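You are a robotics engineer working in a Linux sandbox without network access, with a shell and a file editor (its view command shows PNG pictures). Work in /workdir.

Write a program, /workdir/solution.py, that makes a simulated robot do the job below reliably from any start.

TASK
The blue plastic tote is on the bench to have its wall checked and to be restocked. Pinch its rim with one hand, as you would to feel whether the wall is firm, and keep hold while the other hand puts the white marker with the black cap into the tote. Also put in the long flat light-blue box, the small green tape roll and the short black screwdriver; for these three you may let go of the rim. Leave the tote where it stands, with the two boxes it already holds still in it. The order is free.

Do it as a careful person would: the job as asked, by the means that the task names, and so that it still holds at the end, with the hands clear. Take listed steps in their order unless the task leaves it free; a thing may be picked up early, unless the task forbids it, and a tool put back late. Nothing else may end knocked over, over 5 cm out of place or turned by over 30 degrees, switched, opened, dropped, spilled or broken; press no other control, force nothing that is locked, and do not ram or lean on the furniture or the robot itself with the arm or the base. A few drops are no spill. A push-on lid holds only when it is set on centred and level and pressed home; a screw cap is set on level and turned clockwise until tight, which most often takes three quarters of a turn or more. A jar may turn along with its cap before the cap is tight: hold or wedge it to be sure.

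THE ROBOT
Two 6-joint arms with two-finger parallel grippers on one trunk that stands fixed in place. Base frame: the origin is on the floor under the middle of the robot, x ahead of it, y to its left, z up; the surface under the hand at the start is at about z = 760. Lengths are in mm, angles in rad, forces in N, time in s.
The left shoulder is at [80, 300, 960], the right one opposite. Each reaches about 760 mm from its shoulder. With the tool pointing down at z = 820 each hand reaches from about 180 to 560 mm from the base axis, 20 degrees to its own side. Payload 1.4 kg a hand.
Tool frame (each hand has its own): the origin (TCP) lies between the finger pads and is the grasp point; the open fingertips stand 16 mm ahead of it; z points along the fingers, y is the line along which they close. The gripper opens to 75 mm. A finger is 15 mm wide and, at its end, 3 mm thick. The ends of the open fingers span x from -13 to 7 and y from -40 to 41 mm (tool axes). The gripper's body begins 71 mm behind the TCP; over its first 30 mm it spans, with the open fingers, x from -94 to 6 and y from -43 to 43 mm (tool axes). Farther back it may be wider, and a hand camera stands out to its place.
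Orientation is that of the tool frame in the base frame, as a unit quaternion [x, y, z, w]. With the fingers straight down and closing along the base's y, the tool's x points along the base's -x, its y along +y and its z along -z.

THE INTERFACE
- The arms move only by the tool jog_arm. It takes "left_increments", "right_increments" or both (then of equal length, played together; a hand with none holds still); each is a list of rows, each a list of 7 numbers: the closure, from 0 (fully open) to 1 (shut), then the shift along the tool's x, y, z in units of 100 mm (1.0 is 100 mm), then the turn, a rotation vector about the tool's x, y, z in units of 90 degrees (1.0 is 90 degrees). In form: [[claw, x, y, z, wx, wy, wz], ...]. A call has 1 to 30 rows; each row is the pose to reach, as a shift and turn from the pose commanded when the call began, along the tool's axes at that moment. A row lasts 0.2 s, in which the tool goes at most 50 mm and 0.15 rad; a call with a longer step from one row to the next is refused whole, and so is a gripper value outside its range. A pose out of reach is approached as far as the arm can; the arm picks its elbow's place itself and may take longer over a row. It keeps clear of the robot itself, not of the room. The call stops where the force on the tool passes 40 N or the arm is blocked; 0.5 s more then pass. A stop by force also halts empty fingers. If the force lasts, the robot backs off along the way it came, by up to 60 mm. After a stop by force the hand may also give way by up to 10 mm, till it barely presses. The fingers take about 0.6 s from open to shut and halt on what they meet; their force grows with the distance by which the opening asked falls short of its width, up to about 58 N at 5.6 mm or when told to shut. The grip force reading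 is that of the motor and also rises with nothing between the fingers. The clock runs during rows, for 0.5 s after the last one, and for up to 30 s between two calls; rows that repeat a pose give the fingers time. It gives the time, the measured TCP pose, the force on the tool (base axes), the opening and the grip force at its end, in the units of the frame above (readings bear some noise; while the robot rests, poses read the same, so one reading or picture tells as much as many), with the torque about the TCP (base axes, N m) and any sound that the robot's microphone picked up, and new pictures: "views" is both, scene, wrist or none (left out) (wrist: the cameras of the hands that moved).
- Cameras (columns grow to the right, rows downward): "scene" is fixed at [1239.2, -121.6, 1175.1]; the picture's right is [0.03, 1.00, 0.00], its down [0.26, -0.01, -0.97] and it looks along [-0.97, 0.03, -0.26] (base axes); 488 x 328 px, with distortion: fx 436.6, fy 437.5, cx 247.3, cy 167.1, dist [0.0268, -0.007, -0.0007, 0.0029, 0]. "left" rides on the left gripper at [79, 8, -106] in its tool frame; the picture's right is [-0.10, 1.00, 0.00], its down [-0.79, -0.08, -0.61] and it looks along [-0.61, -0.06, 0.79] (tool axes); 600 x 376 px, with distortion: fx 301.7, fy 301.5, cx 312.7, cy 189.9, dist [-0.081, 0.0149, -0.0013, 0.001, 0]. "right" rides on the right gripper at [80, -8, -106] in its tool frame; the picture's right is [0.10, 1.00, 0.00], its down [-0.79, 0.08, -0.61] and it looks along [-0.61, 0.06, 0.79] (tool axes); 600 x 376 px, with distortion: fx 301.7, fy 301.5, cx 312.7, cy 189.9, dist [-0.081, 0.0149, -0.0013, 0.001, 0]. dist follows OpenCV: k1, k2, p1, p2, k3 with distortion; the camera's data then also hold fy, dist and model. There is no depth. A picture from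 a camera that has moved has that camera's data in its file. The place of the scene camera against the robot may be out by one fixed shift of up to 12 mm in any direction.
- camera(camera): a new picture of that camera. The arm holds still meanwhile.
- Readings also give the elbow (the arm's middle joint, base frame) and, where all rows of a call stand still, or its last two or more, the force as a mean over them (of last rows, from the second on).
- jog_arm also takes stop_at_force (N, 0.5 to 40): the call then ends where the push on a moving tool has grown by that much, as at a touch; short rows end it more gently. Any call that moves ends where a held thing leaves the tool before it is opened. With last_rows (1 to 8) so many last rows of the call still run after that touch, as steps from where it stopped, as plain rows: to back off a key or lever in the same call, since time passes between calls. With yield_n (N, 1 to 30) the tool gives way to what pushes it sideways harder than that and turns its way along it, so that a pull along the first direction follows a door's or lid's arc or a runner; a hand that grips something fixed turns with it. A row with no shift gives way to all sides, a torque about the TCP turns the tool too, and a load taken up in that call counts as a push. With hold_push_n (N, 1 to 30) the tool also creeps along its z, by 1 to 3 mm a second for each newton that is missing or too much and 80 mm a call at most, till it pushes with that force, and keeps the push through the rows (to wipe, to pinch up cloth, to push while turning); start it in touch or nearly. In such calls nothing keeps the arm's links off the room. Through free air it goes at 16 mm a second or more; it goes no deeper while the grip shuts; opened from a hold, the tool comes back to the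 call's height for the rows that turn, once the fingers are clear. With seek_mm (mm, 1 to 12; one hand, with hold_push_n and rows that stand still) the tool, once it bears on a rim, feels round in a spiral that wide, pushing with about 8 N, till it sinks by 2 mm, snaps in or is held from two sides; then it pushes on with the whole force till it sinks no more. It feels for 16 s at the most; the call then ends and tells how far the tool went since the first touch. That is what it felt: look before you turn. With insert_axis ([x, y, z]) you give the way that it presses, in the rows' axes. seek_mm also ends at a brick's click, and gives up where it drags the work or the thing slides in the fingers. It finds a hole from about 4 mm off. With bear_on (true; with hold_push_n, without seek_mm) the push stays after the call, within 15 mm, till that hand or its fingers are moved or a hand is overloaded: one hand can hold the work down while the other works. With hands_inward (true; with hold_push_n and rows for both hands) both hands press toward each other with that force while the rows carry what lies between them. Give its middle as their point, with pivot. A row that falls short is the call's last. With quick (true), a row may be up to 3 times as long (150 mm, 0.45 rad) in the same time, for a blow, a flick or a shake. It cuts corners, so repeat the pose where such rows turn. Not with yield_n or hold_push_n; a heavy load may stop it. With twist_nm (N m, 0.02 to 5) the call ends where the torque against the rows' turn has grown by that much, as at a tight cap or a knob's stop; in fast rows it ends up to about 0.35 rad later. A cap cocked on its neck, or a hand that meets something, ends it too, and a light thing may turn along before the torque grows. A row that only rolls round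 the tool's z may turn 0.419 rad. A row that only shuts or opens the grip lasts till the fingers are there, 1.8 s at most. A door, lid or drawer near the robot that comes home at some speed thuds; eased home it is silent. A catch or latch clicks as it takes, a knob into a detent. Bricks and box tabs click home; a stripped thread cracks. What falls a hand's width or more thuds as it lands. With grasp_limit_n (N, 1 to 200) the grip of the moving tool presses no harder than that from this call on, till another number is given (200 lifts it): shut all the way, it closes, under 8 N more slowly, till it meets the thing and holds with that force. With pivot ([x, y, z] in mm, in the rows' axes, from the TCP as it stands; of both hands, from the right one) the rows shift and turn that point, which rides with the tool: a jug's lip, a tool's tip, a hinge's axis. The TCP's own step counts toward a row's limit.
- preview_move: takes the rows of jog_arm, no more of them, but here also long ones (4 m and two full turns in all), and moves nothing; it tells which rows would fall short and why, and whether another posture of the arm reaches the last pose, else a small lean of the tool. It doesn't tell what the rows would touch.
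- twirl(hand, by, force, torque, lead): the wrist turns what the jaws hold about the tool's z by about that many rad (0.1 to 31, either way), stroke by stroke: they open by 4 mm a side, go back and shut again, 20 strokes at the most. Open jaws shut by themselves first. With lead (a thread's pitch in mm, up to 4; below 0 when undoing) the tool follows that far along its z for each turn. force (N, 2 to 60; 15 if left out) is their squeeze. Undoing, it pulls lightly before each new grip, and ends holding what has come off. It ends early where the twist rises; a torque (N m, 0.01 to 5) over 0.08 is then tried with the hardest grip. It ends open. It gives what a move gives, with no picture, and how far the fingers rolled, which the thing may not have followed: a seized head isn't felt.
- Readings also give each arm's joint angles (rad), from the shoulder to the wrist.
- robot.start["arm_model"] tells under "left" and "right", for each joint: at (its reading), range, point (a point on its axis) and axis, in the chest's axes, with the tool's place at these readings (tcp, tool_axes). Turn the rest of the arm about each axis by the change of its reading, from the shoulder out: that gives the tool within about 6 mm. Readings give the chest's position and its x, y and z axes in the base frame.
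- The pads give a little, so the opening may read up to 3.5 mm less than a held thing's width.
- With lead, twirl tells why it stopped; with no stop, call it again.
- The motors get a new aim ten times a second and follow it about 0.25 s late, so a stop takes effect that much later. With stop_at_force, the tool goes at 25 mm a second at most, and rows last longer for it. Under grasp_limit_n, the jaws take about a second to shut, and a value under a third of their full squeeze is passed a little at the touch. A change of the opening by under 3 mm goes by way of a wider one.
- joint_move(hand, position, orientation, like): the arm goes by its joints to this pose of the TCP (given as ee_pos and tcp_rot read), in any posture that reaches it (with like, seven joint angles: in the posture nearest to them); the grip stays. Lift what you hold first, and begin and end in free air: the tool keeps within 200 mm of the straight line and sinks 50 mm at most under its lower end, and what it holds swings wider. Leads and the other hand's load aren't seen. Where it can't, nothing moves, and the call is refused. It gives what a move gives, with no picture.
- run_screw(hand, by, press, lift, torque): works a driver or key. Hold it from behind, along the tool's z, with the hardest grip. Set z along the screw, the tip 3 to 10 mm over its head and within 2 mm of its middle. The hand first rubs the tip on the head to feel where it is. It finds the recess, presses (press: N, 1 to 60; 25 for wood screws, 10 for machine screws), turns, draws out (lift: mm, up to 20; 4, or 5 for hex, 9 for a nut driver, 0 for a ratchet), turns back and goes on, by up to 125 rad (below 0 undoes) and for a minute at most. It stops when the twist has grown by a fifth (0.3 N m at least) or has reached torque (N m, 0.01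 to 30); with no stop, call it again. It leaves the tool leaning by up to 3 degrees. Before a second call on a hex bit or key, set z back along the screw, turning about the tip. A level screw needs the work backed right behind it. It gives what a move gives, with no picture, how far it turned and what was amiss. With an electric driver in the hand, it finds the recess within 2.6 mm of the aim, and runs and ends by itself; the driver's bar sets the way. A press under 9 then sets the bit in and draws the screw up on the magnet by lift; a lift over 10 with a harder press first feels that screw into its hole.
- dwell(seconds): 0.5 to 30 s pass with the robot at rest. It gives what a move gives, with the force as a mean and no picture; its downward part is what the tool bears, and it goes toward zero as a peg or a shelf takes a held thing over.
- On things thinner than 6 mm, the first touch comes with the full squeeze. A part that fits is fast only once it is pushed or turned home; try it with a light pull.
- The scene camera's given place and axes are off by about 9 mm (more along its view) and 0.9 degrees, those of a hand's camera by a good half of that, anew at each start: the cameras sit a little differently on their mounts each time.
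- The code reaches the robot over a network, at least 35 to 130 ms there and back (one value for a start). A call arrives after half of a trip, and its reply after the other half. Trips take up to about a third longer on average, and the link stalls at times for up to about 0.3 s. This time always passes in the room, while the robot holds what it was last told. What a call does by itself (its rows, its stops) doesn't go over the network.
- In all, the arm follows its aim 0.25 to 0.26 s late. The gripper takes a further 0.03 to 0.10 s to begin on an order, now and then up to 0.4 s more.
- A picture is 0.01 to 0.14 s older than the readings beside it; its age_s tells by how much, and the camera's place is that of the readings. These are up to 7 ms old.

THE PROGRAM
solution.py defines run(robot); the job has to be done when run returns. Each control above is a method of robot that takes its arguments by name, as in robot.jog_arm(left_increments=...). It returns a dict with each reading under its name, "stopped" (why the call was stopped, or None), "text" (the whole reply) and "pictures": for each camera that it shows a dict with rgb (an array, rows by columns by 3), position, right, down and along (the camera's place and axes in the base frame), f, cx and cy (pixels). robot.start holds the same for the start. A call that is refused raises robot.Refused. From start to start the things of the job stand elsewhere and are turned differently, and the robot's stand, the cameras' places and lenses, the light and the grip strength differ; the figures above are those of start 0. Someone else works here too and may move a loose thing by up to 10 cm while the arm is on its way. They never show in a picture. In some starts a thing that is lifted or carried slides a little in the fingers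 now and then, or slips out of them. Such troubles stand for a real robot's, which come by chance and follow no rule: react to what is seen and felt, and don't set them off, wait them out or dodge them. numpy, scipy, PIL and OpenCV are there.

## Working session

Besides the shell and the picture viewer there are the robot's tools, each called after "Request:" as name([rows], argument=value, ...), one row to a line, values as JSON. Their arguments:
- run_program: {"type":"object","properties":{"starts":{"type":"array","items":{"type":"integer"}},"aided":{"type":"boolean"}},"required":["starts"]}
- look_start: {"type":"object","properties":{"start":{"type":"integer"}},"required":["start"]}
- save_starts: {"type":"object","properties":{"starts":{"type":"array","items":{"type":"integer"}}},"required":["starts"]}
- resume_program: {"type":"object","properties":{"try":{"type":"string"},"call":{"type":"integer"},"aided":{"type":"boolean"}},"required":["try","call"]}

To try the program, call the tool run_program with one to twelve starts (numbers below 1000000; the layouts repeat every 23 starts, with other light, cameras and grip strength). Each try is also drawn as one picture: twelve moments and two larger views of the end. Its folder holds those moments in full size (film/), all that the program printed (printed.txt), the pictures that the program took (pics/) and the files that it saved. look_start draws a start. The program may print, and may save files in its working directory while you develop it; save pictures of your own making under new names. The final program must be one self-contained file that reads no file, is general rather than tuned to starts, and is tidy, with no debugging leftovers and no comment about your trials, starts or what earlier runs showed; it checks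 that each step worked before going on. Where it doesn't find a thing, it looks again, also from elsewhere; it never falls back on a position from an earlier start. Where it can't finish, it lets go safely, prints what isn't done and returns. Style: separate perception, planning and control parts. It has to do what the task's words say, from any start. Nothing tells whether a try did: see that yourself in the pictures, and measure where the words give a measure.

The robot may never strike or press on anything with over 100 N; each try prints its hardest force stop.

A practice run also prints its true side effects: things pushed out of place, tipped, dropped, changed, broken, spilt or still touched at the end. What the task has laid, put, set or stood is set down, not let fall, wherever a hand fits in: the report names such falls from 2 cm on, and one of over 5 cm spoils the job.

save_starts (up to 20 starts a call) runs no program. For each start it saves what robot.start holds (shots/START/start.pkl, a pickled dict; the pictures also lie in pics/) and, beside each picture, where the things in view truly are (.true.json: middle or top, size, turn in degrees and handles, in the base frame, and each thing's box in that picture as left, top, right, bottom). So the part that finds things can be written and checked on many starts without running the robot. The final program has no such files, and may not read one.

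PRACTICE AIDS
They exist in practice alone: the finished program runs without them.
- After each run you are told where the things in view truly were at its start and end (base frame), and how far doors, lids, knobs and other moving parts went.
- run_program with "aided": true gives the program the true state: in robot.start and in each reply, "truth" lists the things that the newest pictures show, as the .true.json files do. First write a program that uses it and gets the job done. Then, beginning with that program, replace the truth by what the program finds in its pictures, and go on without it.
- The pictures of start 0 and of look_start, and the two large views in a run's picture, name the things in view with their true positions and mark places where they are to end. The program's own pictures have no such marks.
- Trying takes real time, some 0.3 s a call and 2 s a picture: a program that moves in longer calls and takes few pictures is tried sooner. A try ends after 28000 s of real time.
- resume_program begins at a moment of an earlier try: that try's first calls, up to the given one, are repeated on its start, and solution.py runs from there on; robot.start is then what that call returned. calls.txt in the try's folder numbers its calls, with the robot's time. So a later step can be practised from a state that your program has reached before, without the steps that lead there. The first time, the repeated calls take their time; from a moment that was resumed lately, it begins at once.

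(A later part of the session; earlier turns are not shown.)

```bash
cd /workdir && awk '/== pick_up marker/,/== push/' runs/031_start334/trace.txt | grep -v 'DISCOVER\|n/a' | cut -c1-150 | head -150
```

```text
== pick_up marker right cost 4.7 spot [ 63.7 -22. ] 90 tilt 34 slack 31 goal [607.7 -73.6 844.6]
  #31 t170.9 r n7 d[-157.7  -20.5  118.3]  -> [450.7, -365.7, 914.8] gap 74.9 ff 0.1 F [-6.8, 2.0, -1.6] 
      SEE marker at [ 554. -332.  760.] 16 err [17. 11.] 1 s0.93 w0.86 v1.00 l0.69 obs27
    obs27 right hand err [-17.   1.  -5.] [-0.8 -3.3 -0.8] change [ 1. -2.  2.] [-0.3  0.3 -0.1] blue
  #33 t173.0 r n2 d[0. 0. 0.]  -> [451.1, -365.5, 915.1] gap 42.2 ff 0.1 F [-3.7, 0.6, -0.2] 
  #34 t174.6 r n5 d[-40.4   4.9 127.4]  -> [530.5, -338.5, 813.5] gap 42.2 ff 0.0 F [-6.7, 0.9, 0.9] 
      SEE marker at [ 556. -332.  760.] 16 err [19. 11.] 1 s0.87 w0.76 v0.68 l0.46 obs28
    obs28 right hand err [-21.   4.   0.] [-0.7 -3.1 -0.1] change [-2.  2.  5.] [0.3 0.3 0.6] blue
  #36 t176.2 r n1 d[ 6.4 -3.3 10.2]  -> [536.6, -340.5, 806.7] gap 42.2 ff 0.1 F [2.4, 0.7, 1.2] 
  #37 t176.9 r n1 d[11.8  0.3 10. ]  -> [528.4, -341.6, 792.5] gap 42.2 ff 0.1 F [1.6, 0.6, 2.9] 
  #38 t178.1 r n1 d[ 4.9 -0.7 14.8] F -> [528.8, -342.1, 791.6] gap 41.8 ff 0.0 F [-3.2, 1.1, 8.8] 
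      SEE marker at [ 558. -331.  760.] 16 err [21. 12.] 1 s0.90 w0.82 v0.89 l0.48 obs29
    obs29 right hand err [-22.   5.   1.] [-0.9 -3.3  0. ] change [-1.  2.  0.] [-0.2 -0.1  0.2] blue
  #40 t180.3 r n1 d[ 6.4 -2.1 18.4] F -> [529.9, -342.7, 790.7] gap 42.0 ff 0.1 F [-7.3, 2.2, 17.3] 
!! the fingers didn't get down round the marker
== put_back 
== plan 
== pick_up marker right cost 7.1 spot [63.7 22. ] 90 tilt 42 slack 36 goal [607.4 -52.3 845.7]
  #41 t184.6 r n5 d[ -49.6   -2.6 -115.5]  -> [530.3, -342.1, 869.2] gap 42.0 ff 0.1 F [-1.5, 0.4, -1.8] 
  #42 t185.6 r n2 d[-17.7  -0.6 -43.5]  -> [532.8, -341.6, 914.2] gap 42.0 ff 0.0 F [-6.3, 0.5, -3.3] 
  #43 t187.2 r n5 d[133.8  -8.  -48.2]  -> [403.4, -391.0, 919.6] gap 74.9 ff 0.0 F [4.5, -1.6, 1.1] 
      SEE marker at [ 558. -330.  760.] 16 err [21. 13.] 1 s0.85 w0.76 v1.00 l0.71 obs30
    obs30 right hand err [-21.  -1.  -3.] [-1.1 -2.7 -1.6] change [ 0. -1. -2.] [-0.8  0.4 -0.4] blue
  #45 t189.2 r n2 d[0. 0. 0.]  -> [402.4, -390.5, 919.0] gap 41.9 ff 0.2 F [3.2, -1.6, -0.1] 
  #46 t191.0 r n6 d[-40.4   8.1 153.3]  -> [503.6, -346.9, 815.0] gap 41.9 ff 0.0 F [-4.9, -0.4, 1.9] 
      SEE marker at [ 559. -330.  760.] 16 err [22. 13.] 1 s0.94 w0.90 v0.95 l0.39 obs31
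    obs31 right hand err [-22.   3.   2.] [-1.4 -3.  -0.7] change [0. 1. 2.] [-0.  -0.   0.6] blue
  #48 t192.7 r n1 d[ 2.7 -3.3 14.7]  -> [510.8, -347.8, 800.4] gap 41.9 ff 0.0 F [-5.0, 0.8, 0.7] 
  #49 t193.6 r n1 d[ 5.4 -0.1  6.4]  -> [516.3, -347.6, 796.5] gap 41.9 ff 0.1 F [4.0, -1.7, 0.4] 
  #50 t194.3 r n1 d[9.1 1.4 1.7]  -> [510.2, -347.0, 791.0] gap 41.9 ff 0.0 F [0.9, -0.8, 1.7] 
  #51 t195.5 r n1 d[ 8.8 -1.2 11.7] F -> [508.3, -348.4, 776.6] gap 41.9 ff 0.0 F [0.8, 1.1, 2.7] 
      SEE marker at [ 559. -330.  760.] 16 err [22. 13.] 1 s0.85 w0.76 v1.00 l0.14 obs32
    obs32 right hand err [-24.   5.   5.] [-1.3 -2.8 -0.7] change [-2.  2.  2.] [-0.   0.2  0.1] blue
  #53 t197.2 r n1 d[ 3.7 -1.9  2.5] F -> [507.7, -350.0, 772.1] gap 41.9 ff 0.1 F [0.3, 0.9, 2.1] 
  #54 t199.9 r n4 d[0. 0. 0.]  -> [507.2, -350.6, 771.0] gap 15.9 ff 21.3 F [-0.9, 1.2, 1.1] 
  #55 t202.0 r n5 d[ -69.6    5.6 -106.3]  -> [505.7, -350.8, 887.1] gap 0.1 ff 0.0 F [-0.4, 0.1, 1.1] stopped in row 5 (right hand): the held thing l
  #57 t204.0 r n2 d[0. 0. 0.]  -> [505.8, -350.5, 887.1] gap 29.0 ff 0.1 F [0.7, -0.3, 0.2] 
!! it has slipped out of the fingers
== put_back 
  #58 t204.7 r n1 d[-14.2   1.5 -22.7]  -> [504.4, -350.3, 904.2] gap 29.0 ff 0.1 F [-0.7, 0.1, -2.4] 
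  #59 t206.7 r n7 d[ 103.1   12.8 -153.2]  -> [347.2, -385.5, 997.2] gap 75.0 ff 0.1 F [3.5, -0.3, 2.3] 
  #61 t209.1 r n5 d[106.4 -17.  -60.9]  -> [223.3, -401.6, 999.3] gap 75.0 ff 0.0 F [4.3, -1.2, 2.5] 
  #63 t212.2 r n9 d[ 12.3 193.7 -16.2]  -> [263.6, -213.0, 1005.6] gap 75.0 ff 0.1 F [-2.8, -2.4, -2.3] 
  #65 t215.0 r n7 d[ 78.9 -50.1  -7.9]  -> [235.4, -297.2, 992.8] gap 75.0 ff 0.1 F [2.5, -0.3, 0.0] 
  #67 t216.7 r n2 d[-28.8 -47.6   9.5]  -> [259.6, -343.6, 987.8] gap 75.0 ff 0.2 F [-3.4, 1.4, -3.7] 
   ADOPT marker q0.78 level 760 at [ 538. -326.  759.] 16 err [18. 14.] 1
      SEE marker at [ 540. -329.  760.] 16 err [20. 11.] 1 s0.91 w0.88 v1.00 l0.79 obs33
      SEE marker at [ 539. -326.  760.] 16 err [19. 14.] 1 s0.91 w0.82 v1.00 l0.82 obs35
      SEE marker at [ 539. -327.  760.] 16 err [19. 13.] 1 s0.95 w0.94 v1.00 l0.80 obs36
== plan 
== pick_up marker right cost 6.2 spot [63.7 22. ] 90 tilt 42 slack 35 goal [608.5 -49.7 844.2]
  #68 t223.1 r n6 d[-104.6  -25.4   94.2]  -> [380.8, -374.0, 916.1] gap 75.0 ff 0.1 F [0.7, 0.1, 1.1] 
      SEE marker at [ 538. -326.  760.] 16 err [18. 14.] 1 s0.98 w1.00 v1.00 l0.77 obs37
    obs37 right hand err [-20.   1.  -2.] [-1.3 -2.9 -1.2] change [ 3.  1. -0.] [-0.8  0.3 -0.1] blue
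  #70 t226.9 r n2 d[0. 0. 0.]  -> [381.7, -374.1, 913.6] gap 42.0 ff 0.1 F [0.6, -0.6, 0.5] 
  #71 t228.8 r n7 d[-41.3   0.6 147. ]  -> [486.4, -344.4, 810.9] gap 42.0 ff 0.0 F [-7.9, 0.7, 2.5] 
      SEE marker at [ 540. -326.  760.] 16 err [20. 14.] 1 s0.91 w0.86 v1.00 l0.37 obs38
    obs38 right hand err [-23.   4.   4.] [-1.5 -3.  -0.5] change [-0. -0.  2.] [-0.1 -0.   0.4] blue
  #73 t230.5 r n1 d[ 2.8 -0.8 10.9]  -> [491.3, -344.7, 802.4] gap 42.0 ff 0.1 F [-1.9, -0.2, 1.9] 
  #74 t231.2 r n1 d[6.1 0.7 8.7]  -> [494.3, -343.8, 794.6] gap 42.0 ff 0.1 F [-1.0, -0.7, 1.3] 
  #75 t232.0 r n1 d[5.7 0.6 2. ]  -> [490.5, -344.4, 788.8] gap 42.0 ff 0.0 F [1.8, -0.1, 1.1] 
  #76 t233.1 r n1 d[ 6.9  0.4 10.7] F -> [490.7, -343.9, 776.0] gap 42.0 ff 0.0 F [0.5, -0.4, 1.2] 
      SEE marker at [ 540. -326.  760.] 16 err [20. 14.] 1 s0.86 w0.73 v1.00 l0.13 obs39
    obs39 right hand err [-24.   5.   5.] [-1.5 -3.  -0.6] change [-1.  1.  0.] [-0.1  0.1 -0.1] blue
  #78 t234.8 r n1 d[ 3.5 -1.1  3.6] F -> [489.2, -344.3, 771.3] gap 42.0 ff 0.0 F [-0.9, 0.4, 1.5] 
  #79 t237.5 r n4 d[0. 0. 0.]  -> [488.6, -344.3, 769.8] gap 16.0 ff 22.8 F [-1.3, 0.0, 1.9] 
  #80 t239.6 r n5 d[ -69.1   -3.6 -106.2]  -> [488.5, -344.2, 883.7] gap 0.1 ff 0.0 F [-0.6, 0.2, 0.2] stopped in row 5 (right hand): the held thing l
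  #82 t241.5 r n2 d[0. 0. 0.]  -> [488.5, -344.0, 883.7] gap 28.9 ff 0.0 F [-0.6, 0.3, -0.5] 
!! it has slipped out of the fingers
== put_back 
  #83 t242.3 r n1 d[-16.   -0.6 -25.3]  -> [487.2, -344.2, 906.1] gap 28.9 ff 0.1 F [-1.4, -0.6, -2.4] 
  #84 t244.1 r n6 d[  89.4   -3.2 -144.6]  -> [347.8, -386.3, 992.9] gap 75.0 ff 0.1 F [3.3, 0.2, 0.9] 
  #86 t246.4 r n5 d[106.1 -17.  -62.7]  -> [224.2, -399.3, 1001.2] gap 75.0 ff 0.0 F [3.0, -0.1, 0.9] 
  #88 t249.6 r n9 d[ 12.3 191.2 -13.9]  -> [265.5, -216.1, 1004.0] gap 75.0 ff 0.0 F [-1.6, -1.7, -0.6] 
  #90 t252.4 r n7 d[ 78.8 -46.8  -9.3]  -> [233.7, -296.1, 991.3] gap 75.0 ff 0.1 F [1.3, 0.3, 2.1] 
  #92 t254.1 r n2 d[-30.2 -49.3   9. ]  -> [258.3, -346.7, 987.2] gap 75.0 ff 0.0 F [-3.8, 1.5, -3.5] 
   ADOPT marker q0.86 level 760 at [ 531. -325.  760.] 16 err [19. 12.] 2
      SEE marker at [ 532. -325.  760.] 16 err [20. 12.] 2 s0.95 w0.92 v1.00 l0.88 obs40
      SEE marker at [ 531. -324.  760.] 15 err [19. 13.] 1 s0.93 w1.00 v0.33 l0.95 obs41
      SEE marker at [ 530. -322.  760.] 16 err [18. 15.] 2 s0.94 w0.93 v1.00 l0.83 obs42
      SEE marker at [ 530. -322.  760.] 16 err [18. 15.] 2 s0.95 w0.95 v1.00 l0.84 obs43
== plan 
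== pick_up marker right cost 4.8 spot [ 63.7 -22. ] 90 tilt 34 slack 29 goal [608.9 -70.2 844.6]
  #93 t260.4 r n6 d[-152.3   -4.2   95.2]  -> [422.0, -356.4, 918.5] gap 75.0 ff 0.0 F [-5.9, 1.6, -1.9] 
      SEE marker at [ 530. -322.  760.] 16 err [18. 15.] 2 s0.95 w0.91 v1.00 l0.85 obs44
    obs44 right hand err [-20.   3.  -3.] [-1.1 -3.  -0.9] change [ 2. -1.  0.] [-0.4  0.2 -0.1] blue
  #95 t264.2 r n2 d[0. 0. 0.]  -> [425.4, -355.5, 918.8] gap 42.1 ff 0.0 F [-2.9, -0.1, -1.4] 
  #96 t265.8 r n5 d[-37.2  -0.1 127.8]  -> [502.7, -335.6, 815.0] gap 42.1 ff 0.0 F [-7.7, 0.5, 0.5] 
      SEE marker at [ 530. -322.  760.] 16 err [18. 15.] 2 s0.93 w0.90 v0.69 l0.58 obs45
    obs45 right hand err [-21.   7.   0.] [-1.2 -3.  -0.6] change [1. 1. 1.] [-0.   0.1  0.1] blue
  #98 t267.4 r n1 d[ 3.7 -1.  12.8]  -> [507.2, -335.5, 802.8] gap 42.1 ff 0.0 F [-1.7, -0.1, 1.8] 
  #99 t268.3 r n1 d[6.3 0.1 7.8]  -> [508.4, -336.1, 796.4] gap 42.1 ff 0.0 F [0.1, 0.1, 2.5] 
  #100 t269.1 r n1 d[5.7 0.9 3.2]  -> [503.2, -336.1, 788.9] gap 42.1 ff 0.0 F [-2.0, 0.1, 2.5] 
  #101 t270.2 r n1 d[ 3.6 -0.2 10.9] F -> [505.0, -335.6, 779.5] gap 42.1 ff 0.0 F [2.6, -0.1, 1.8] 
      SEE marker at [ 530. -322.  760.] 16 err [18. 15.] 2 s0.94 w0.92 v1.00 l0.51 obs46
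    obs46 right hand err [-22.   8.   2.] [-1.1 -3.2 -0.6] change [0. 1. 1.] [ 0.  -0.2  0. ] blue
  #103 t271.9 r n1 d[ 2.5 -1.4  5.4] F -> [503.5, -336.7, 772.7] gap 42.1 ff 0.1 F [-6.1, 0.9, 2.9] 
  #104 t274.7 r n4 d[0. 0. 0.]  -> [504.5, -337.0, 772.3] gap 16.0 ff 22.0 F [-2.9, 0.6, 2.1] 
  #105 t276.3 r n5 d[ -49.7   -3.  -116.5]  -> [503.9, -338.0, 885.5] gap 16.1 ff 21.9 F [-4.1, 0.5, -3.6] 
    in hand marker [-1.3  0.1  1.2] [ 0.   1.4 -0.5]
  #107 t277.9 r n1 d[ -5.8  -0.2 -14.6]  -> [505.7, -337.5, 900.6] gap 16.1 ff 22.3 F [6.1, -0.2, -2.8] 
== set_down marker right cost 4.8 spot [ 63.7 -22. ] 90 tilt 34 slack 28 goal [609.5 -69.4 844.6]
  #108 t281.7 r n16 d[-144.3  217.    68.8]  -> [603.7, -90.5, 898.3] gap 16.1 ff 22.2 F [-5.2, -2.0, 0.3] 
    in hand marker [-0.1 -0.   0.1] [ 0.1 -0.  -0. ]
      SEE blue tot at [553. -41. 760.] 1 err [14. 21.] 2 s0.99 w1.00 v0.18 l0.87 obs47
    obs47 right hand err [-20. -11.   2.] [ 2.  -2.6 -0.8] change [ 1. -1.  2.] [0.4 0.2 0.1]
  #110 t283.4 r n1 d[ 5.6 11.2 19.3]  -> [604.6, -86.6, 880.7] gap 16.1 ff 22.1 F [6.3, 2.5, 2.5] 
  #111 t284.1 r n1 d[5.7 8.1 9.3]  -> [601.0, -88.2, 865.5] gap 16.1 ff 22.6 F [-8.5, -2.6, -0.3] 
  #112 t285.3 r n1 d[ 5.9  6.  13.4] F -> [599.6, -88.1, 850.7] gap 16.1 ff 21.7 F [1.0, 0.5, 1.6] 
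  #113 t286.3 r n1 d[3.8 2.3 8. ] F -> [600.3, -88.6, 841.1] gap 16.1 ff 22.4 F [1.2, -0.1, 1.6] 
== release 
  #114 t287.5 r n2 d[0. 0. 0.]  -> [603.3, -87.4, 843.0] gap 29.1 ff 0.1 F [-2.9, -1.8, 1.0] 
  #115 t288.6 r n3 d[-12.5 -14.2 -29.2]  -> [599.1, -89.2, 859.2] gap 29.1 ff 0.1 F [-9.0, -3.1, -1.4] 
  #116 t289.6 r n2 d[-19.8 -21.5 -47.9]  -> [600.1, -89.8, 911.1] gap 29.1 ff 0.0 F [-7.3, -2.8, -3.5] 
  #117 t290.8 r n3 d[ 42.2  30.7 -34.6]  -> [569.6, -139.3, 925.3] gap 74.9 ff 0.0 F [7.9, 2.9, 1.0] 
      SEE marker at [614. -59. 826.] 90 err [14. 20.] 0 s0.94 w0.93 v1.00 l0.54 obs48
    obs48 right hand err [-19. -13.   3.] [ 1.5 -2.6 -1. ] change [-0.  0.  2.] [-0.4 -0.1  0.1] blue
  #119 t293.3 l n2 d[0. 0. 0.]  -> [489.8, 72.0, 847.1] gap 38.0 ff 0.0 F [0.0, 0.4, 0.5] 
  #120 t294.4 l n3 d[-27.   -5.5 -73.2]  -> [489.3, 72.5, 917.4] gap 38.0 ff 0.0 F [-4.0, 2.5, -3.6] 
  #121 t297.4 l n12 d[ 164.2  245.5 -161. ]  -> [290.9, 327.5, 1004.0] gap 74.9 ff 0.0 F [2.6, 0.0, 3.3] 
  #122 t301.6 r n18 d[ 166.3  185.1 -232.7]  -> [346.0, -388.3, 992.5] gap 74.9 ff 0.1 F [-1.1, 1.8, -1.5] 
  #124 t304.0 r n5 d[103.6 -14.1 -62.6]  -> [225.2, -398.3, 1000.7] gap 74.9 ff 0.0 F [1.5, 1.0, 0.7] 
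  #126 t307.1 r n9 d[ 14.2 189.6 -13.1]  -> [264.9, -216.2, 1004.8] gap 74.9 ff 0.1 F [-2.0, -2.5, -3.3] 
  #128 t309.9 r n7 d[ 78.9 -46.8  -9. ]  -> [232.1, -296.6, 992.3] gap 74.9 ff 0.0 F [1.3, 2.4, 0.1] 
  #130 t311.6 r n2 d[-30.8 -49.1  10. ]  -> [257.4, -344.4, 987.7] gap 74.9 ff 0.1 F [-4.1, 1.9, -2.7] 
  #131 t314.2 r n4 d[ 16.1 -56.6  14.2]  -> [243.9, -401.5, 973.0] gap 74.9 ff 0.1 F [-1.4, 2.4, -3.8] 
  #133 t316.9 r n6 d[-172.3    2.4   20.2]  -> [411.7, -446.0, 962.1] gap 74.9 ff 0.1 F [-1.3, -0.5, 0.1] 
  #135 t319.6 r n7 d[ 20.3 191.5 -10.4]  -> [424.1, -253.5, 959.2] gap 74.9 ff 0.0 F [-4.0, -1.2, -1.7] 
  #137 t322.4 r n7 d[143.1  85.1 -76.3]  -> [258.3, -194.4, 971.8] gap 74.9 ff 0.0 F [5.4, 2.2, 2.1] 
  #139 t324.9 r n6 d[  43.5 -145.6  -16.6]  -> [259.9, -346.5, 988.7] gap 74.9 ff 0.1 F [-1.7, 1.0, -2.9] 
  #140 t327.2 l n3 d[-74.7  43.3  20.8]  -> [366.3, 366.7, 1003.3] gap 74.9 ff 0.0 F [3.2, 1.2, 3.4] 
  #142 t329.6 l n5 d[ 94.9  19.  -66.6]  -> [256.3, 392.2, 1010.4] gap 74.9 ff 0.0 F [3.1, 0.1, 2.9] 
  #144 t332.9 l n9 d[  27.5 -206.4  -12.8]  -> [275.6, 189.7, 1017.7] gap 74.9 ff 0.1 F [0.4, 1.5, -1.0] 
  #146 t335.6 l n7 d[ 77.3  53.3 -14.9]  -> [250.8, 273.8, 1001.4] gap 74.9 ff 0.1 F [1.0, -0.3, 1.8] 
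  #148 t337.6 l n3 d[-33.1  57.2  10.5]  -> [283.7, 330.4, 997.3] gap 74.9 ff 0.1 F [-4.2, -2.8, -3.3] 
  #149 t340.2 l n4 d[17.8 60.9 14.4]  -> [273.9, 390.6, 978.3] gap 74.9 ff 0.0 F [-3.7, -2.7, -3.0] 
  #151 t342.8 l n6 d[-169.3   -2.    28.9]  -> [438.6, 427.1, 968.2] gap 74.9 ff 0.1 F [0.7, 1.1, 1.0] 
  #153 t345.5 l n7 d[  21.5 -204.2   -7.5]  -> [442.2, 223.3, 970.4] gap 74.9 ff 0.1 F [-5.2, 2.2, -2.6] 
  #155 t348.3 l n7 d[145.7 -98.6 -77.2]  -> [265.1, 163.0, 975.8] gap 74.9 ff 0.2 F [4.1, -1.6, 2.4] 
  #157 t350.9 l n6 d[ 37.2 161.3 -33.3]  -> [285.3, 328.3, 998.2] gap 74.9 ff 0.0 F [-4.1, -2.1, -3.4] 
   ADOPT light-blue box q0.54 level 760 at [579. 112. 761.] 1 err [ 3. 18.] 1
      SEE light-bl at [582. 112. 760.] 0 err [ 6. 18.] 0 s0.97 w0.75 v0.65 l0.46 obs57
      SEE light-bl at [580. 113. 760.] 1 err [ 4. 19.] 1 s0.97 w0.89 v0.65 l0.47 obs58
      SEE light-bl at [579. 110. 760.] 1 err [ 3. 16.] 1 s0.83 w0.86 v0.36 l0.46 obs59
      SEE light-bl at [579. 110. 760.] 1 err [ 3. 16.] 1 s0.97 w0.89 v0.62 l0.58 obs61
      SEE light-bl at [580. 108. 760.] 1 err [ 4. 14.] 1 s0.98 w0.91 v0.42 l0.56 obs62
      SEE light-bl at [580. 110. 760.] 1 err [ 4. 16.] 1 s0.99 w1.00 v0.66 l0.44 obs63
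      SEE light-bl at [580. 110. 760.] 1 err [ 4. 16.] 1 s0.91 w0.93 v0.63 l0.52 obs64
== push light-blue box left drags True tip [-13.1  12.   29. ] stroke [-0.7 60.  -7. ] tilt 25 slack 26 goal [563.7 126.8 803.9]
```

```bash
cd /workdir && cat build.sh && wc -l src/*.py && cat src/a_base.py src/b_things.py
```

```text
#!/bin/bash
# build.sh final | dev [hook files]
cd /workdir
cat src/[a-y]_*.py > solution.py
if [ "$1" = dev ]; then shift; cat src/z_dev.py "$@" >> solution.py; fi
python -c "import solution" && wc -l solution.py
  235 src/a_base.py
  171 src/b_things.py
  253 src/c_see.py
  274 src/d_world.py
  349 src/e_plan.py
  495 src/f_act.py
   89 src/z_dev.py
 1866 total
"""Restock the blue tote.

One hand pinches the tote's rim while the other lays the marker inside; then the long box,
the tape roll and the screwdriver are laid beside it, on the two boxes that the tote holds.

Parts: geometry, models, perception, planning, control. Lengths are in mm and angles in rad.
A pose is a 4 x 4 matrix; most helpers also take stacks of poses.
"""
from dataclasses import dataclass
from itertools import product
from typing import Callable, NamedTuple

import cv2
import numpy as np
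from scipy.spatial.distance import cdist
from scipy.spatial.transform import Rotation


# ======================================================================================
# Geometry
# ======================================================================================

X, Y, Z = np.eye(3)
DEG = np.pi / 180
DOWN = np.diag([-1.0, 1.0, -1.0, 1.0])


def shift(offset):
    offset = np.asarray(offset, float)
    pose = np.tile(np.eye(4), offset.shape[:-1] + (1, 1))
    pose[..., :3, 3] = offset
    return pose


def spin(rotvec):
    rotvec = np.array(rotvec, float)
    pose = shift(0 * rotvec)
    matrix = Rotation.from_rotvec(rotvec.reshape(-1, 3)).as_matrix()
    pose[..., :3, :3] = matrix.reshape(rotvec.shape[:-1] + (3, 3))
    return pose


def turn(axis, angle):
    return spin(np.multiply.outer(angle, axis))


def twist(six):
    """The pose with this shift and rotation vector."""
    return shift(six[..., :3]) @ spin(six[..., 3:])


def untwist(pose):
    rotvec = Rotation.from_matrix(pose[..., :3, :3].reshape(-1, 3, 3)).as_rotvec()
    return np.concatenate([place_of(pose), rotvec.reshape(pose.shape[:-2] + (3,))], -1)


def inverse(pose):
    return np.linalg.inv(pose)


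def place_of(pose):
    return pose[..., :3, 3]


def apply(pose, points):
    return points @ np.swapaxes(pose[..., :3, :3], -1, -2) + pose[..., None, :3, 3]


def lying(x, y, z, yaw):
    """The pose of something level."""
    return shift(np.stack(np.broadcast_arrays(x, y, z), -1)) @ turn(Z, yaw)


def yaw_of(pose):
    return np.arctan2(pose[..., 1, 0], pose[..., 0, 0])


def raised(pose, height):
    return shift(np.multiply.outer(height, Z)) @ pose


def at_height(pose, z):
    return raised(pose, z - pose[..., 2, 3])


def apart(a, b):
    """Distance and angle between two poses."""
    six = untwist(inverse(a) @ b)
    return norm(six[..., :3]), norm(six[..., 3:])


def norm(vector):
    return np.linalg.norm(vector, axis=-1)


def unit(vector):
    return vector / (norm(vector)[..., None] + 1e-12)


def dot(a, b):
    return np.sum(a * b, -1)


def ramp(value, low, high):
    return np.clip((value - low) / (high - low), 0, 1)


def grid(*axes):
    """Every combination of the given values, one a row."""
    return np.array(list(product(*axes)), float)


def circle(radius, heights, count=48):
    return np.array([(radius * np.cos(a), radius * np.sin(a), z)
                     for z in heights for a in np.arange(count) * 2 * np.pi / count])


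def lathe(profile, axis_height, slope=0.0):
    """Points on a turned shape along x; the profile lists (x, radius)."""
    return np.array([(x, y, axis_height + slope * x + z)
                     for x, radius in profile for y, z, _ in circle(radius, [0], 24)])


def tagged(points, value):
    """The points with one more column: a radius, or an expected colour value."""
    return np.c_[points, np.full(len(points), float(value))]


def moved(pose, spheres):
    centres = apply(pose, spheres[..., :3])
    return np.concatenate([centres, np.broadcast_to(spheres[..., 3:], centres[..., :1].shape)], -1)


# ======================================================================================
# Models: the robot
# ======================================================================================

SIDES = {"left": 1, "right": -1}
OTHER = {"left": "right", "right": "left"}
FULL_GAP = 75.0
CAMERA_MOUNTS = {
    "left": shift([79.4, 7.7, -105.5]) @ spin(np.array([-28.44, -31.37, 91.78]) * DEG),
    "right": shift([79.6, -7.9, -105.3]) @ spin(np.array([-30.57, -27.72, 81.09]) * DEG),
}
# Cross-sections of a finger from its tip back: z, x of its back edge, thickness.
FINGER_SECTIONS = [(16, -4, 2.5), (-11.5, -32, 7.9), (-42, -74, 20.8), (-49, -94, 24.5),
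                   (-66, -94, 25)]
FINGER_FRONT = 7.0


def finger_piece(index, gap, sign):
    """Corners of the piece of one finger between two of its cross-sections."""
    return np.vstack([grid([back, FINGER_FRONT], [gap / 2, gap / 2 + thickness], [z])
                      for z, back, thickness in FINGER_SECTIONS[index:index + 2]]) * [1, sign, 1]


def fingertips(gap):
    return np.vstack([finger_piece(0, gap, sign)[:4] for sign in (-1, 1)])


def finger_spheres(gap):
    rows = [(14, 2, (5, -2)), (2, 3, (4, -5, -14)), (-11, 4.5, (3, -12, -28)),
            (-26, 7.5, (0, -21, -42)), (-42, 11, (-3, -35, -66)), (-57, 13, (-5, -44, -83))]
    return np.vstack([tagged(grid(xs, [gap / 2 + r, -gap / 2 - r], [z]), r) for z, r, xs in rows])


PALM_SPHERES = np.vstack([tagged(grid([-8, -44, -80], [-36, 0, 36], [-73]), 17),
                          [(-44, 0, -110, 32), (-44, 0, -166, 34), (88, 0, -118, 27),
                           (40, 0, -115, 20)]])


class Posture:
    """Where the joints of an arm lie, elbow up, when its tool has the given pose(s)."""

    UPPER_ARM, FOREARM, WRIST_LINK = 264.0, 252.0, 74.0
    STRETCH = 502.0     # from shoulder to wrist; a straighter arm follows its commands badly
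    BEND, SWIVEL = 81.0, 118.0      # degrees; well short of the wrist's limits
    WRIST_IN_TOOL = np.array([[-44.0, 0.0, -166.3]])
    BEAM = np.array([160.0, 910.0])         # front and top of the trunk's beam
    COLUMN = np.array([55.0, 1020.0])       # radius and top of the arm's foot

    def __init__(self, side, tool):
        self.tool = tool
        self.base = np.array([60.0, 300.0 * SIDES[side], 960.0])
        self.wrist = apply(tool, self.WRIST_IN_TOOL)[..., 0, :]
        self.outward = unit((self.wrist - self.base) * [1, 1, 0])
        self.across = np.cross(Z, self.outward)
        self.along = tool[..., :3, 2]
        hanging = unit(self.along - dot(self.along, self.across)[..., None] * self.across)
        self.nose = np.cross(hanging, self.across)
        self.shoulder = self.base + 20 * self.outward
        self.knuckle = self.wrist - self.WRIST_LINK * hanging
        span = norm(self.knuckle - self.shoulder)
        cosine = (self.UPPER_ARM ** 2 + span ** 2 - self.FOREARM ** 2) / (2 * self.UPPER_ARM * span)
        rise = self._rise(self.knuckle - self.shoulder) + np.arccos(np.clip(cosine, -1, 1))
        self.elbow = self.shoulder + self.UPPER_ARM * (np.cos(rise)[..., None] * self.outward
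                                                       + np.sin(rise)[..., None] * Z)
        bend = self._rise(self.knuckle - self.elbow) - self._rise(hanging) - 13.75 * DEG
        back = -tool[..., :3, 0]
        self.swivel = np.arctan2(dot(np.cross(back, self.nose), self.along), dot(back, self.nose))
        self.heading = np.arctan2(self.outward[..., 1], self.outward[..., 0]) + self.swivel
        # What is left before a joint's limit or the robot's body, in mm or the like.
        self.reach_slack = np.min([self.STRETCH - span, 2 * (self.BEND - np.abs(bend) / DEG),
                                   self._room_from_body()], 0)
        self.slack = np.minimum(self.reach_slack, 2 * (self.SWIVEL - np.abs(self.swivel) / DEG))

    def _room_from_body(self):
        palm = apply(self.tool, PALM_SPHERES[:, :3])
        radial = np.stack([norm((palm - self.base)[..., :2]), palm[..., 2]], -1)
        room = np.minimum(norm(np.maximum(palm[..., ::2] - self.BEAM, 0)),
                          norm(np.maximum(radial - self.COLUMN, 0)))
        return (room - PALM_SPHERES[:, 3]).min(-1)

    def _rise(self, vector):
        return np.arctan2(vector[..., 2], dot(vector, self.outward))

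    def nudged(self, angles):
        """The tool's pose after small turns of the six joints."""
        joints = [(Z, self.base), (self.across, self.shoulder), (self.across, self.elbow),
                  (self.across, self.knuckle), (self.nose, self.wrist), (self.along, self.wrist)]
        tcp = place_of(self.tool)
        turns = [angles[..., i, None] * axis for i, (axis, _) in enumerate(joints)]
        step = sum(np.cross(w, tcp - point) for w, (_, point) in zip(turns, joints))
        return shift(tcp + step) @ spin(sum(turns)) @ shift(-tcp) @ self.tool

    def spheres(self, gap):
        """Spheres round the hand and the forearm."""
        links = [self.wrist + 60 * self.nose]
        links += [self.knuckle + (self.elbow - self.knuckle) * t for t in np.linspace(0, 1, 5)]
        links = np.stack(links, -2)
        links = np.concatenate([links, np.full(links[..., :1].shape, 40.0)], -1)
        hand = moved(self.tool, np.vstack([finger_spheres(gap), PALM_SPHERES]))
        return np.concatenate([hand, links], -2)


# ======================================================================================
# Models: the things
# Each has its origin on the surface that it lies on and its x along its length.
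# ======================================================================================

TABLE_Z = 760.0
RIM_OUTER, RIM_INNER = np.array([104.0, 142.0]), np.array([92.0, 130.0])
RIM_HEIGHT, RIM_WIDTH = 88.0, 12.0
STOCK_HEIGHT = 66.0     # the tops of the two boxes in the tote; their joint runs along its y
STOCK_Z = TABLE_Z + STOCK_HEIGHT
SQUARE = (90 * DEG, -90 * DEG)
ALL_ROUND = tuple(np.arange(0, 360, 30) * DEG)


# Colour cues, from colours in which the bench is (1, 1, 1).
def blueness(c):
    return ramp((c[..., 2] - np.maximum(c[..., 0], c[..., 1])) / (c[..., 2] + 0.05), 0.2, 0.5)


def greenness(c):
    return ramp((c[..., 1] - np.maximum(c[..., 0], c[..., 2])) / (c[..., 1] + 0.05), 0.05, 0.3)


def not_green(c):
    return -greenness(c)


def brightness(c):
    return 2 * c.mean(-1)


def darkness(c):
    return -np.log(c.max(-1) + 0.05)


def sky_blueness(c):
    return 2 * (c[..., 2] + np.minimum(c[..., 2], c[..., 1]) - c[..., 0])


def blue_tinge(c):
    return ramp((c[..., 2] - c[..., 0]) / (c[..., 2] + 0.05), 0, 0.2)


class Part(NamedTuple):
    """A convex piece: the cue is higher inside its outline. Without a cue it only hides others."""
    points: np.ndarray
    cue: Callable = None
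    hidden_by: tuple = ()
    roughness: float = 0.3      # how far the true outline may be from the model's
    contrast: float = 0.0       # the least by which the cue falls across the outline
    excuse: float = -np.inf     # the outline may be lost in shade, where the cue beyond is under this


@dataclass(frozen=True, eq=False)
class Thing:
    name: str
    parts: list
    cue: Callable
    probes: np.ndarray          # points on and round it, each with the cue expected there
    search_yaws: np.ndarray
    tinge: Callable = None      # a further cue, which must be high somewhere on it
    spheres: np.ndarray = None
    width: float = 0.0          # between the fingers
    opening: float = FULL_GAP   # of the fingers before they close on it
    grip_height: float = 0.0
    grip_places: tuple = (0,)
    round: bool = False
    max_roll: float = 8 * DEG   # about its length, when it is set down
    spot_yaws: tuple = ALL_ROUND
    push_ways: tuple = ALL_ROUND

    @property
    def points(self):
        return np.vstack([part.points for part in self.parts])

    @property
    def length(self):
        return 2 * norm(self.points[:, :2]).max()

    @property
    def height(self):
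        return self.points[:, 2].max()


def _frame(half_x, half_y, z, step):
    xs = np.linspace(-half_x, half_x, int(2 * half_x / step) + 2)
    ys = np.linspace(-half_y, half_y, int(2 * half_y / step) + 2)
    return np.vstack([grid(xs, [-half_y, half_y], [z]), grid([-half_x, half_x], ys[1:-1], [z])])


TOTE = Thing(
    "blue tote",
    parts=[Part(grid([-104, 104], [-142, 142], [84, 88]), blueness, (1,), contrast=0.4),
           Part(grid([-95, 95], [-133, 133], [0, 84]), blueness, (0,), 1.0, 0.4, excuse=0.6)],
    cue=blueness,
    probes=np.vstack([tagged(_frame(97, 135, 88, 45), 1), tagged(_frame(113, 151, 88, 70), 0.1),
                      tagged(_frame(60, 75, 66, 70), 0)]),
    search_yaws=np.arange(0, 180, 4) * DEG)

MARKER = Thing(
    "marker",
    parts=[Part(lathe([(20, 9), (67.5, 8.5)], 9), darkness, (2,), 0.8),
           Part(lathe([(-67.5, 8), (-61, 8)], 9), darkness, (2,)),
           Part(lathe([(-61, 8.5), (20, 8.5)], 9), brightness, (0, 1))],
    cue=brightness,
    probes=np.vstack([tagged(grid([-65, 30, 37, 44, 51, 58], [0], [9]), 0.7),
                      tagged(grid([-50, -40, -12, -3, 6], [0], [9]), 2.7),
                      tagged(grid([-45, 0, 30, 55], [-20, 20], [9]), 1.8),
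                      tagged(grid([-80, 80], [0], [9]), 1.8)]),
    search_yaws=np.arange(0, 360, 6) * DEG,
    spheres=tagged(grid(np.linspace(-59, 59, 7), [0], [9]), 9),
    width=17, opening=42, grip_height=9, grip_places=(0, -20, 10), max_roll=24 * DEG,
    spot_yaws=SQUARE)

BOX = Thing(
    "light-blue box",
    parts=[Part(grid([-102.5, 102.5], [-23, 23], [20]), sky_blueness),
           Part(grid([-102.5, 102.5], [-23, 23], [0, 20]), sky_blueness, (0,), excuse=2.5)],
    cue=sky_blueness,
    probes=np.vstack([tagged(grid([-92, -62, -32], [-14, 14], [20]), 2.8),
                      tagged(grid([0, 32, 62, 92], [-14, 14], [20]), 3.2),
                      tagged(_frame(114, 34, 20, 36), 1.8)]),
    search_yaws=np.arange(0, 360, 6) * DEG,
    tinge=blue_tinge,
    spheres=tagged(grid(np.linspace(-92, 92, 8), [-12, 12], [10]), 12),
    width=46, opening=66, grip_height=10, grip_places=(0, -25, 25), spot_yaws=SQUARE)

TAPE = Thing(
    "tape roll",
    parts=[Part(circle(31, [0, 19]), greenness), Part(circle(20, [19]), not_green)],
    cue=greenness,
    probes=np.vstack([tagged(circle(26, [19], 12), 1), tagged(circle(10, [19], 4), 0),
                      tagged(circle(43, [10], 12), 0)]),
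    search_yaws=np.zeros(1),
    spheres=tagged(circle(21, [10], 10), 10.5),
    width=62, grip_height=10, round=True)

SCREWDRIVER = Thing(
    "screwdriver",
    parts=[Part(lathe([(-47.5, 10), (-44, 16), (-36, 17.5), (-22, 17), (-7, 13.3)], 13.5, -0.07),
                darkness, (1,), 0.8),
           Part(lathe([(-3, 13.3), (1, 13.3), (3, 11.3)], 13.5, -0.07), darkness, (0,), 0.6),
           Part(lathe([(31, 2.7), (43, 2.7), (47.5, 1)], 13.5, -0.07), darkness, (0, 1), 0.4)],
    cue=darkness,
    probes=np.vstack([tagged(grid([-39, -28, -17, -6], [-8, 8], [15]), 1.0),
                      tagged(grid([35, 41], [0], [11]), 0.8),
                      tagged(grid([-38, -10], [-27, 27], [15]), 0.1),
                      tagged(grid([16, 36], [-12, 12], [11]), 0.1),
                      tagged(grid([-59, 56], [-6, 6], [13]), 0.1)]),
    search_yaws=np.arange(0, 360, 10) * DEG,
    spheres=np.vstack([tagged(grid([-32, -12], [0], [16]), 18),
                       tagged(grid([15, 30, 44], [0], [11]), 4)]),
    width=35, opening=60, grip_height=15.5, grip_places=(-27,), max_roll=24 * DEG)

# A box that has slipped from the fingers may come to stand on its narrow side.
BOX_ON_EDGE = Thing(
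    "light-blue box on its edge",
    parts=[Part(grid([-102.5, 102.5], [-10, 10], [0, 46]), sky_blueness)],
    cue=blue_tinge,
    probes=np.vstack([tagged(grid([-92, -62, -32, 0, 32, 62, 92], [0], [15, 35]), 1),
                      tagged(_frame(116, 44, 23, 36), 0)]),
    search_yaws=np.arange(0, 180, 6) * DEG,
    spheres=tagged(grid(np.linspace(-92, 92, 11), [0], [38]), 11),
    width=20, push_ways=SQUARE)

GOODS = (MARKER, BOX, TAPE, SCREWDRIVER)
UPENDED = {BOX: BOX_ON_EDGE}
LOOSE = GOODS + tuple(UPENDED.values())
THINGS = (TOTE,) + LOOSE
```

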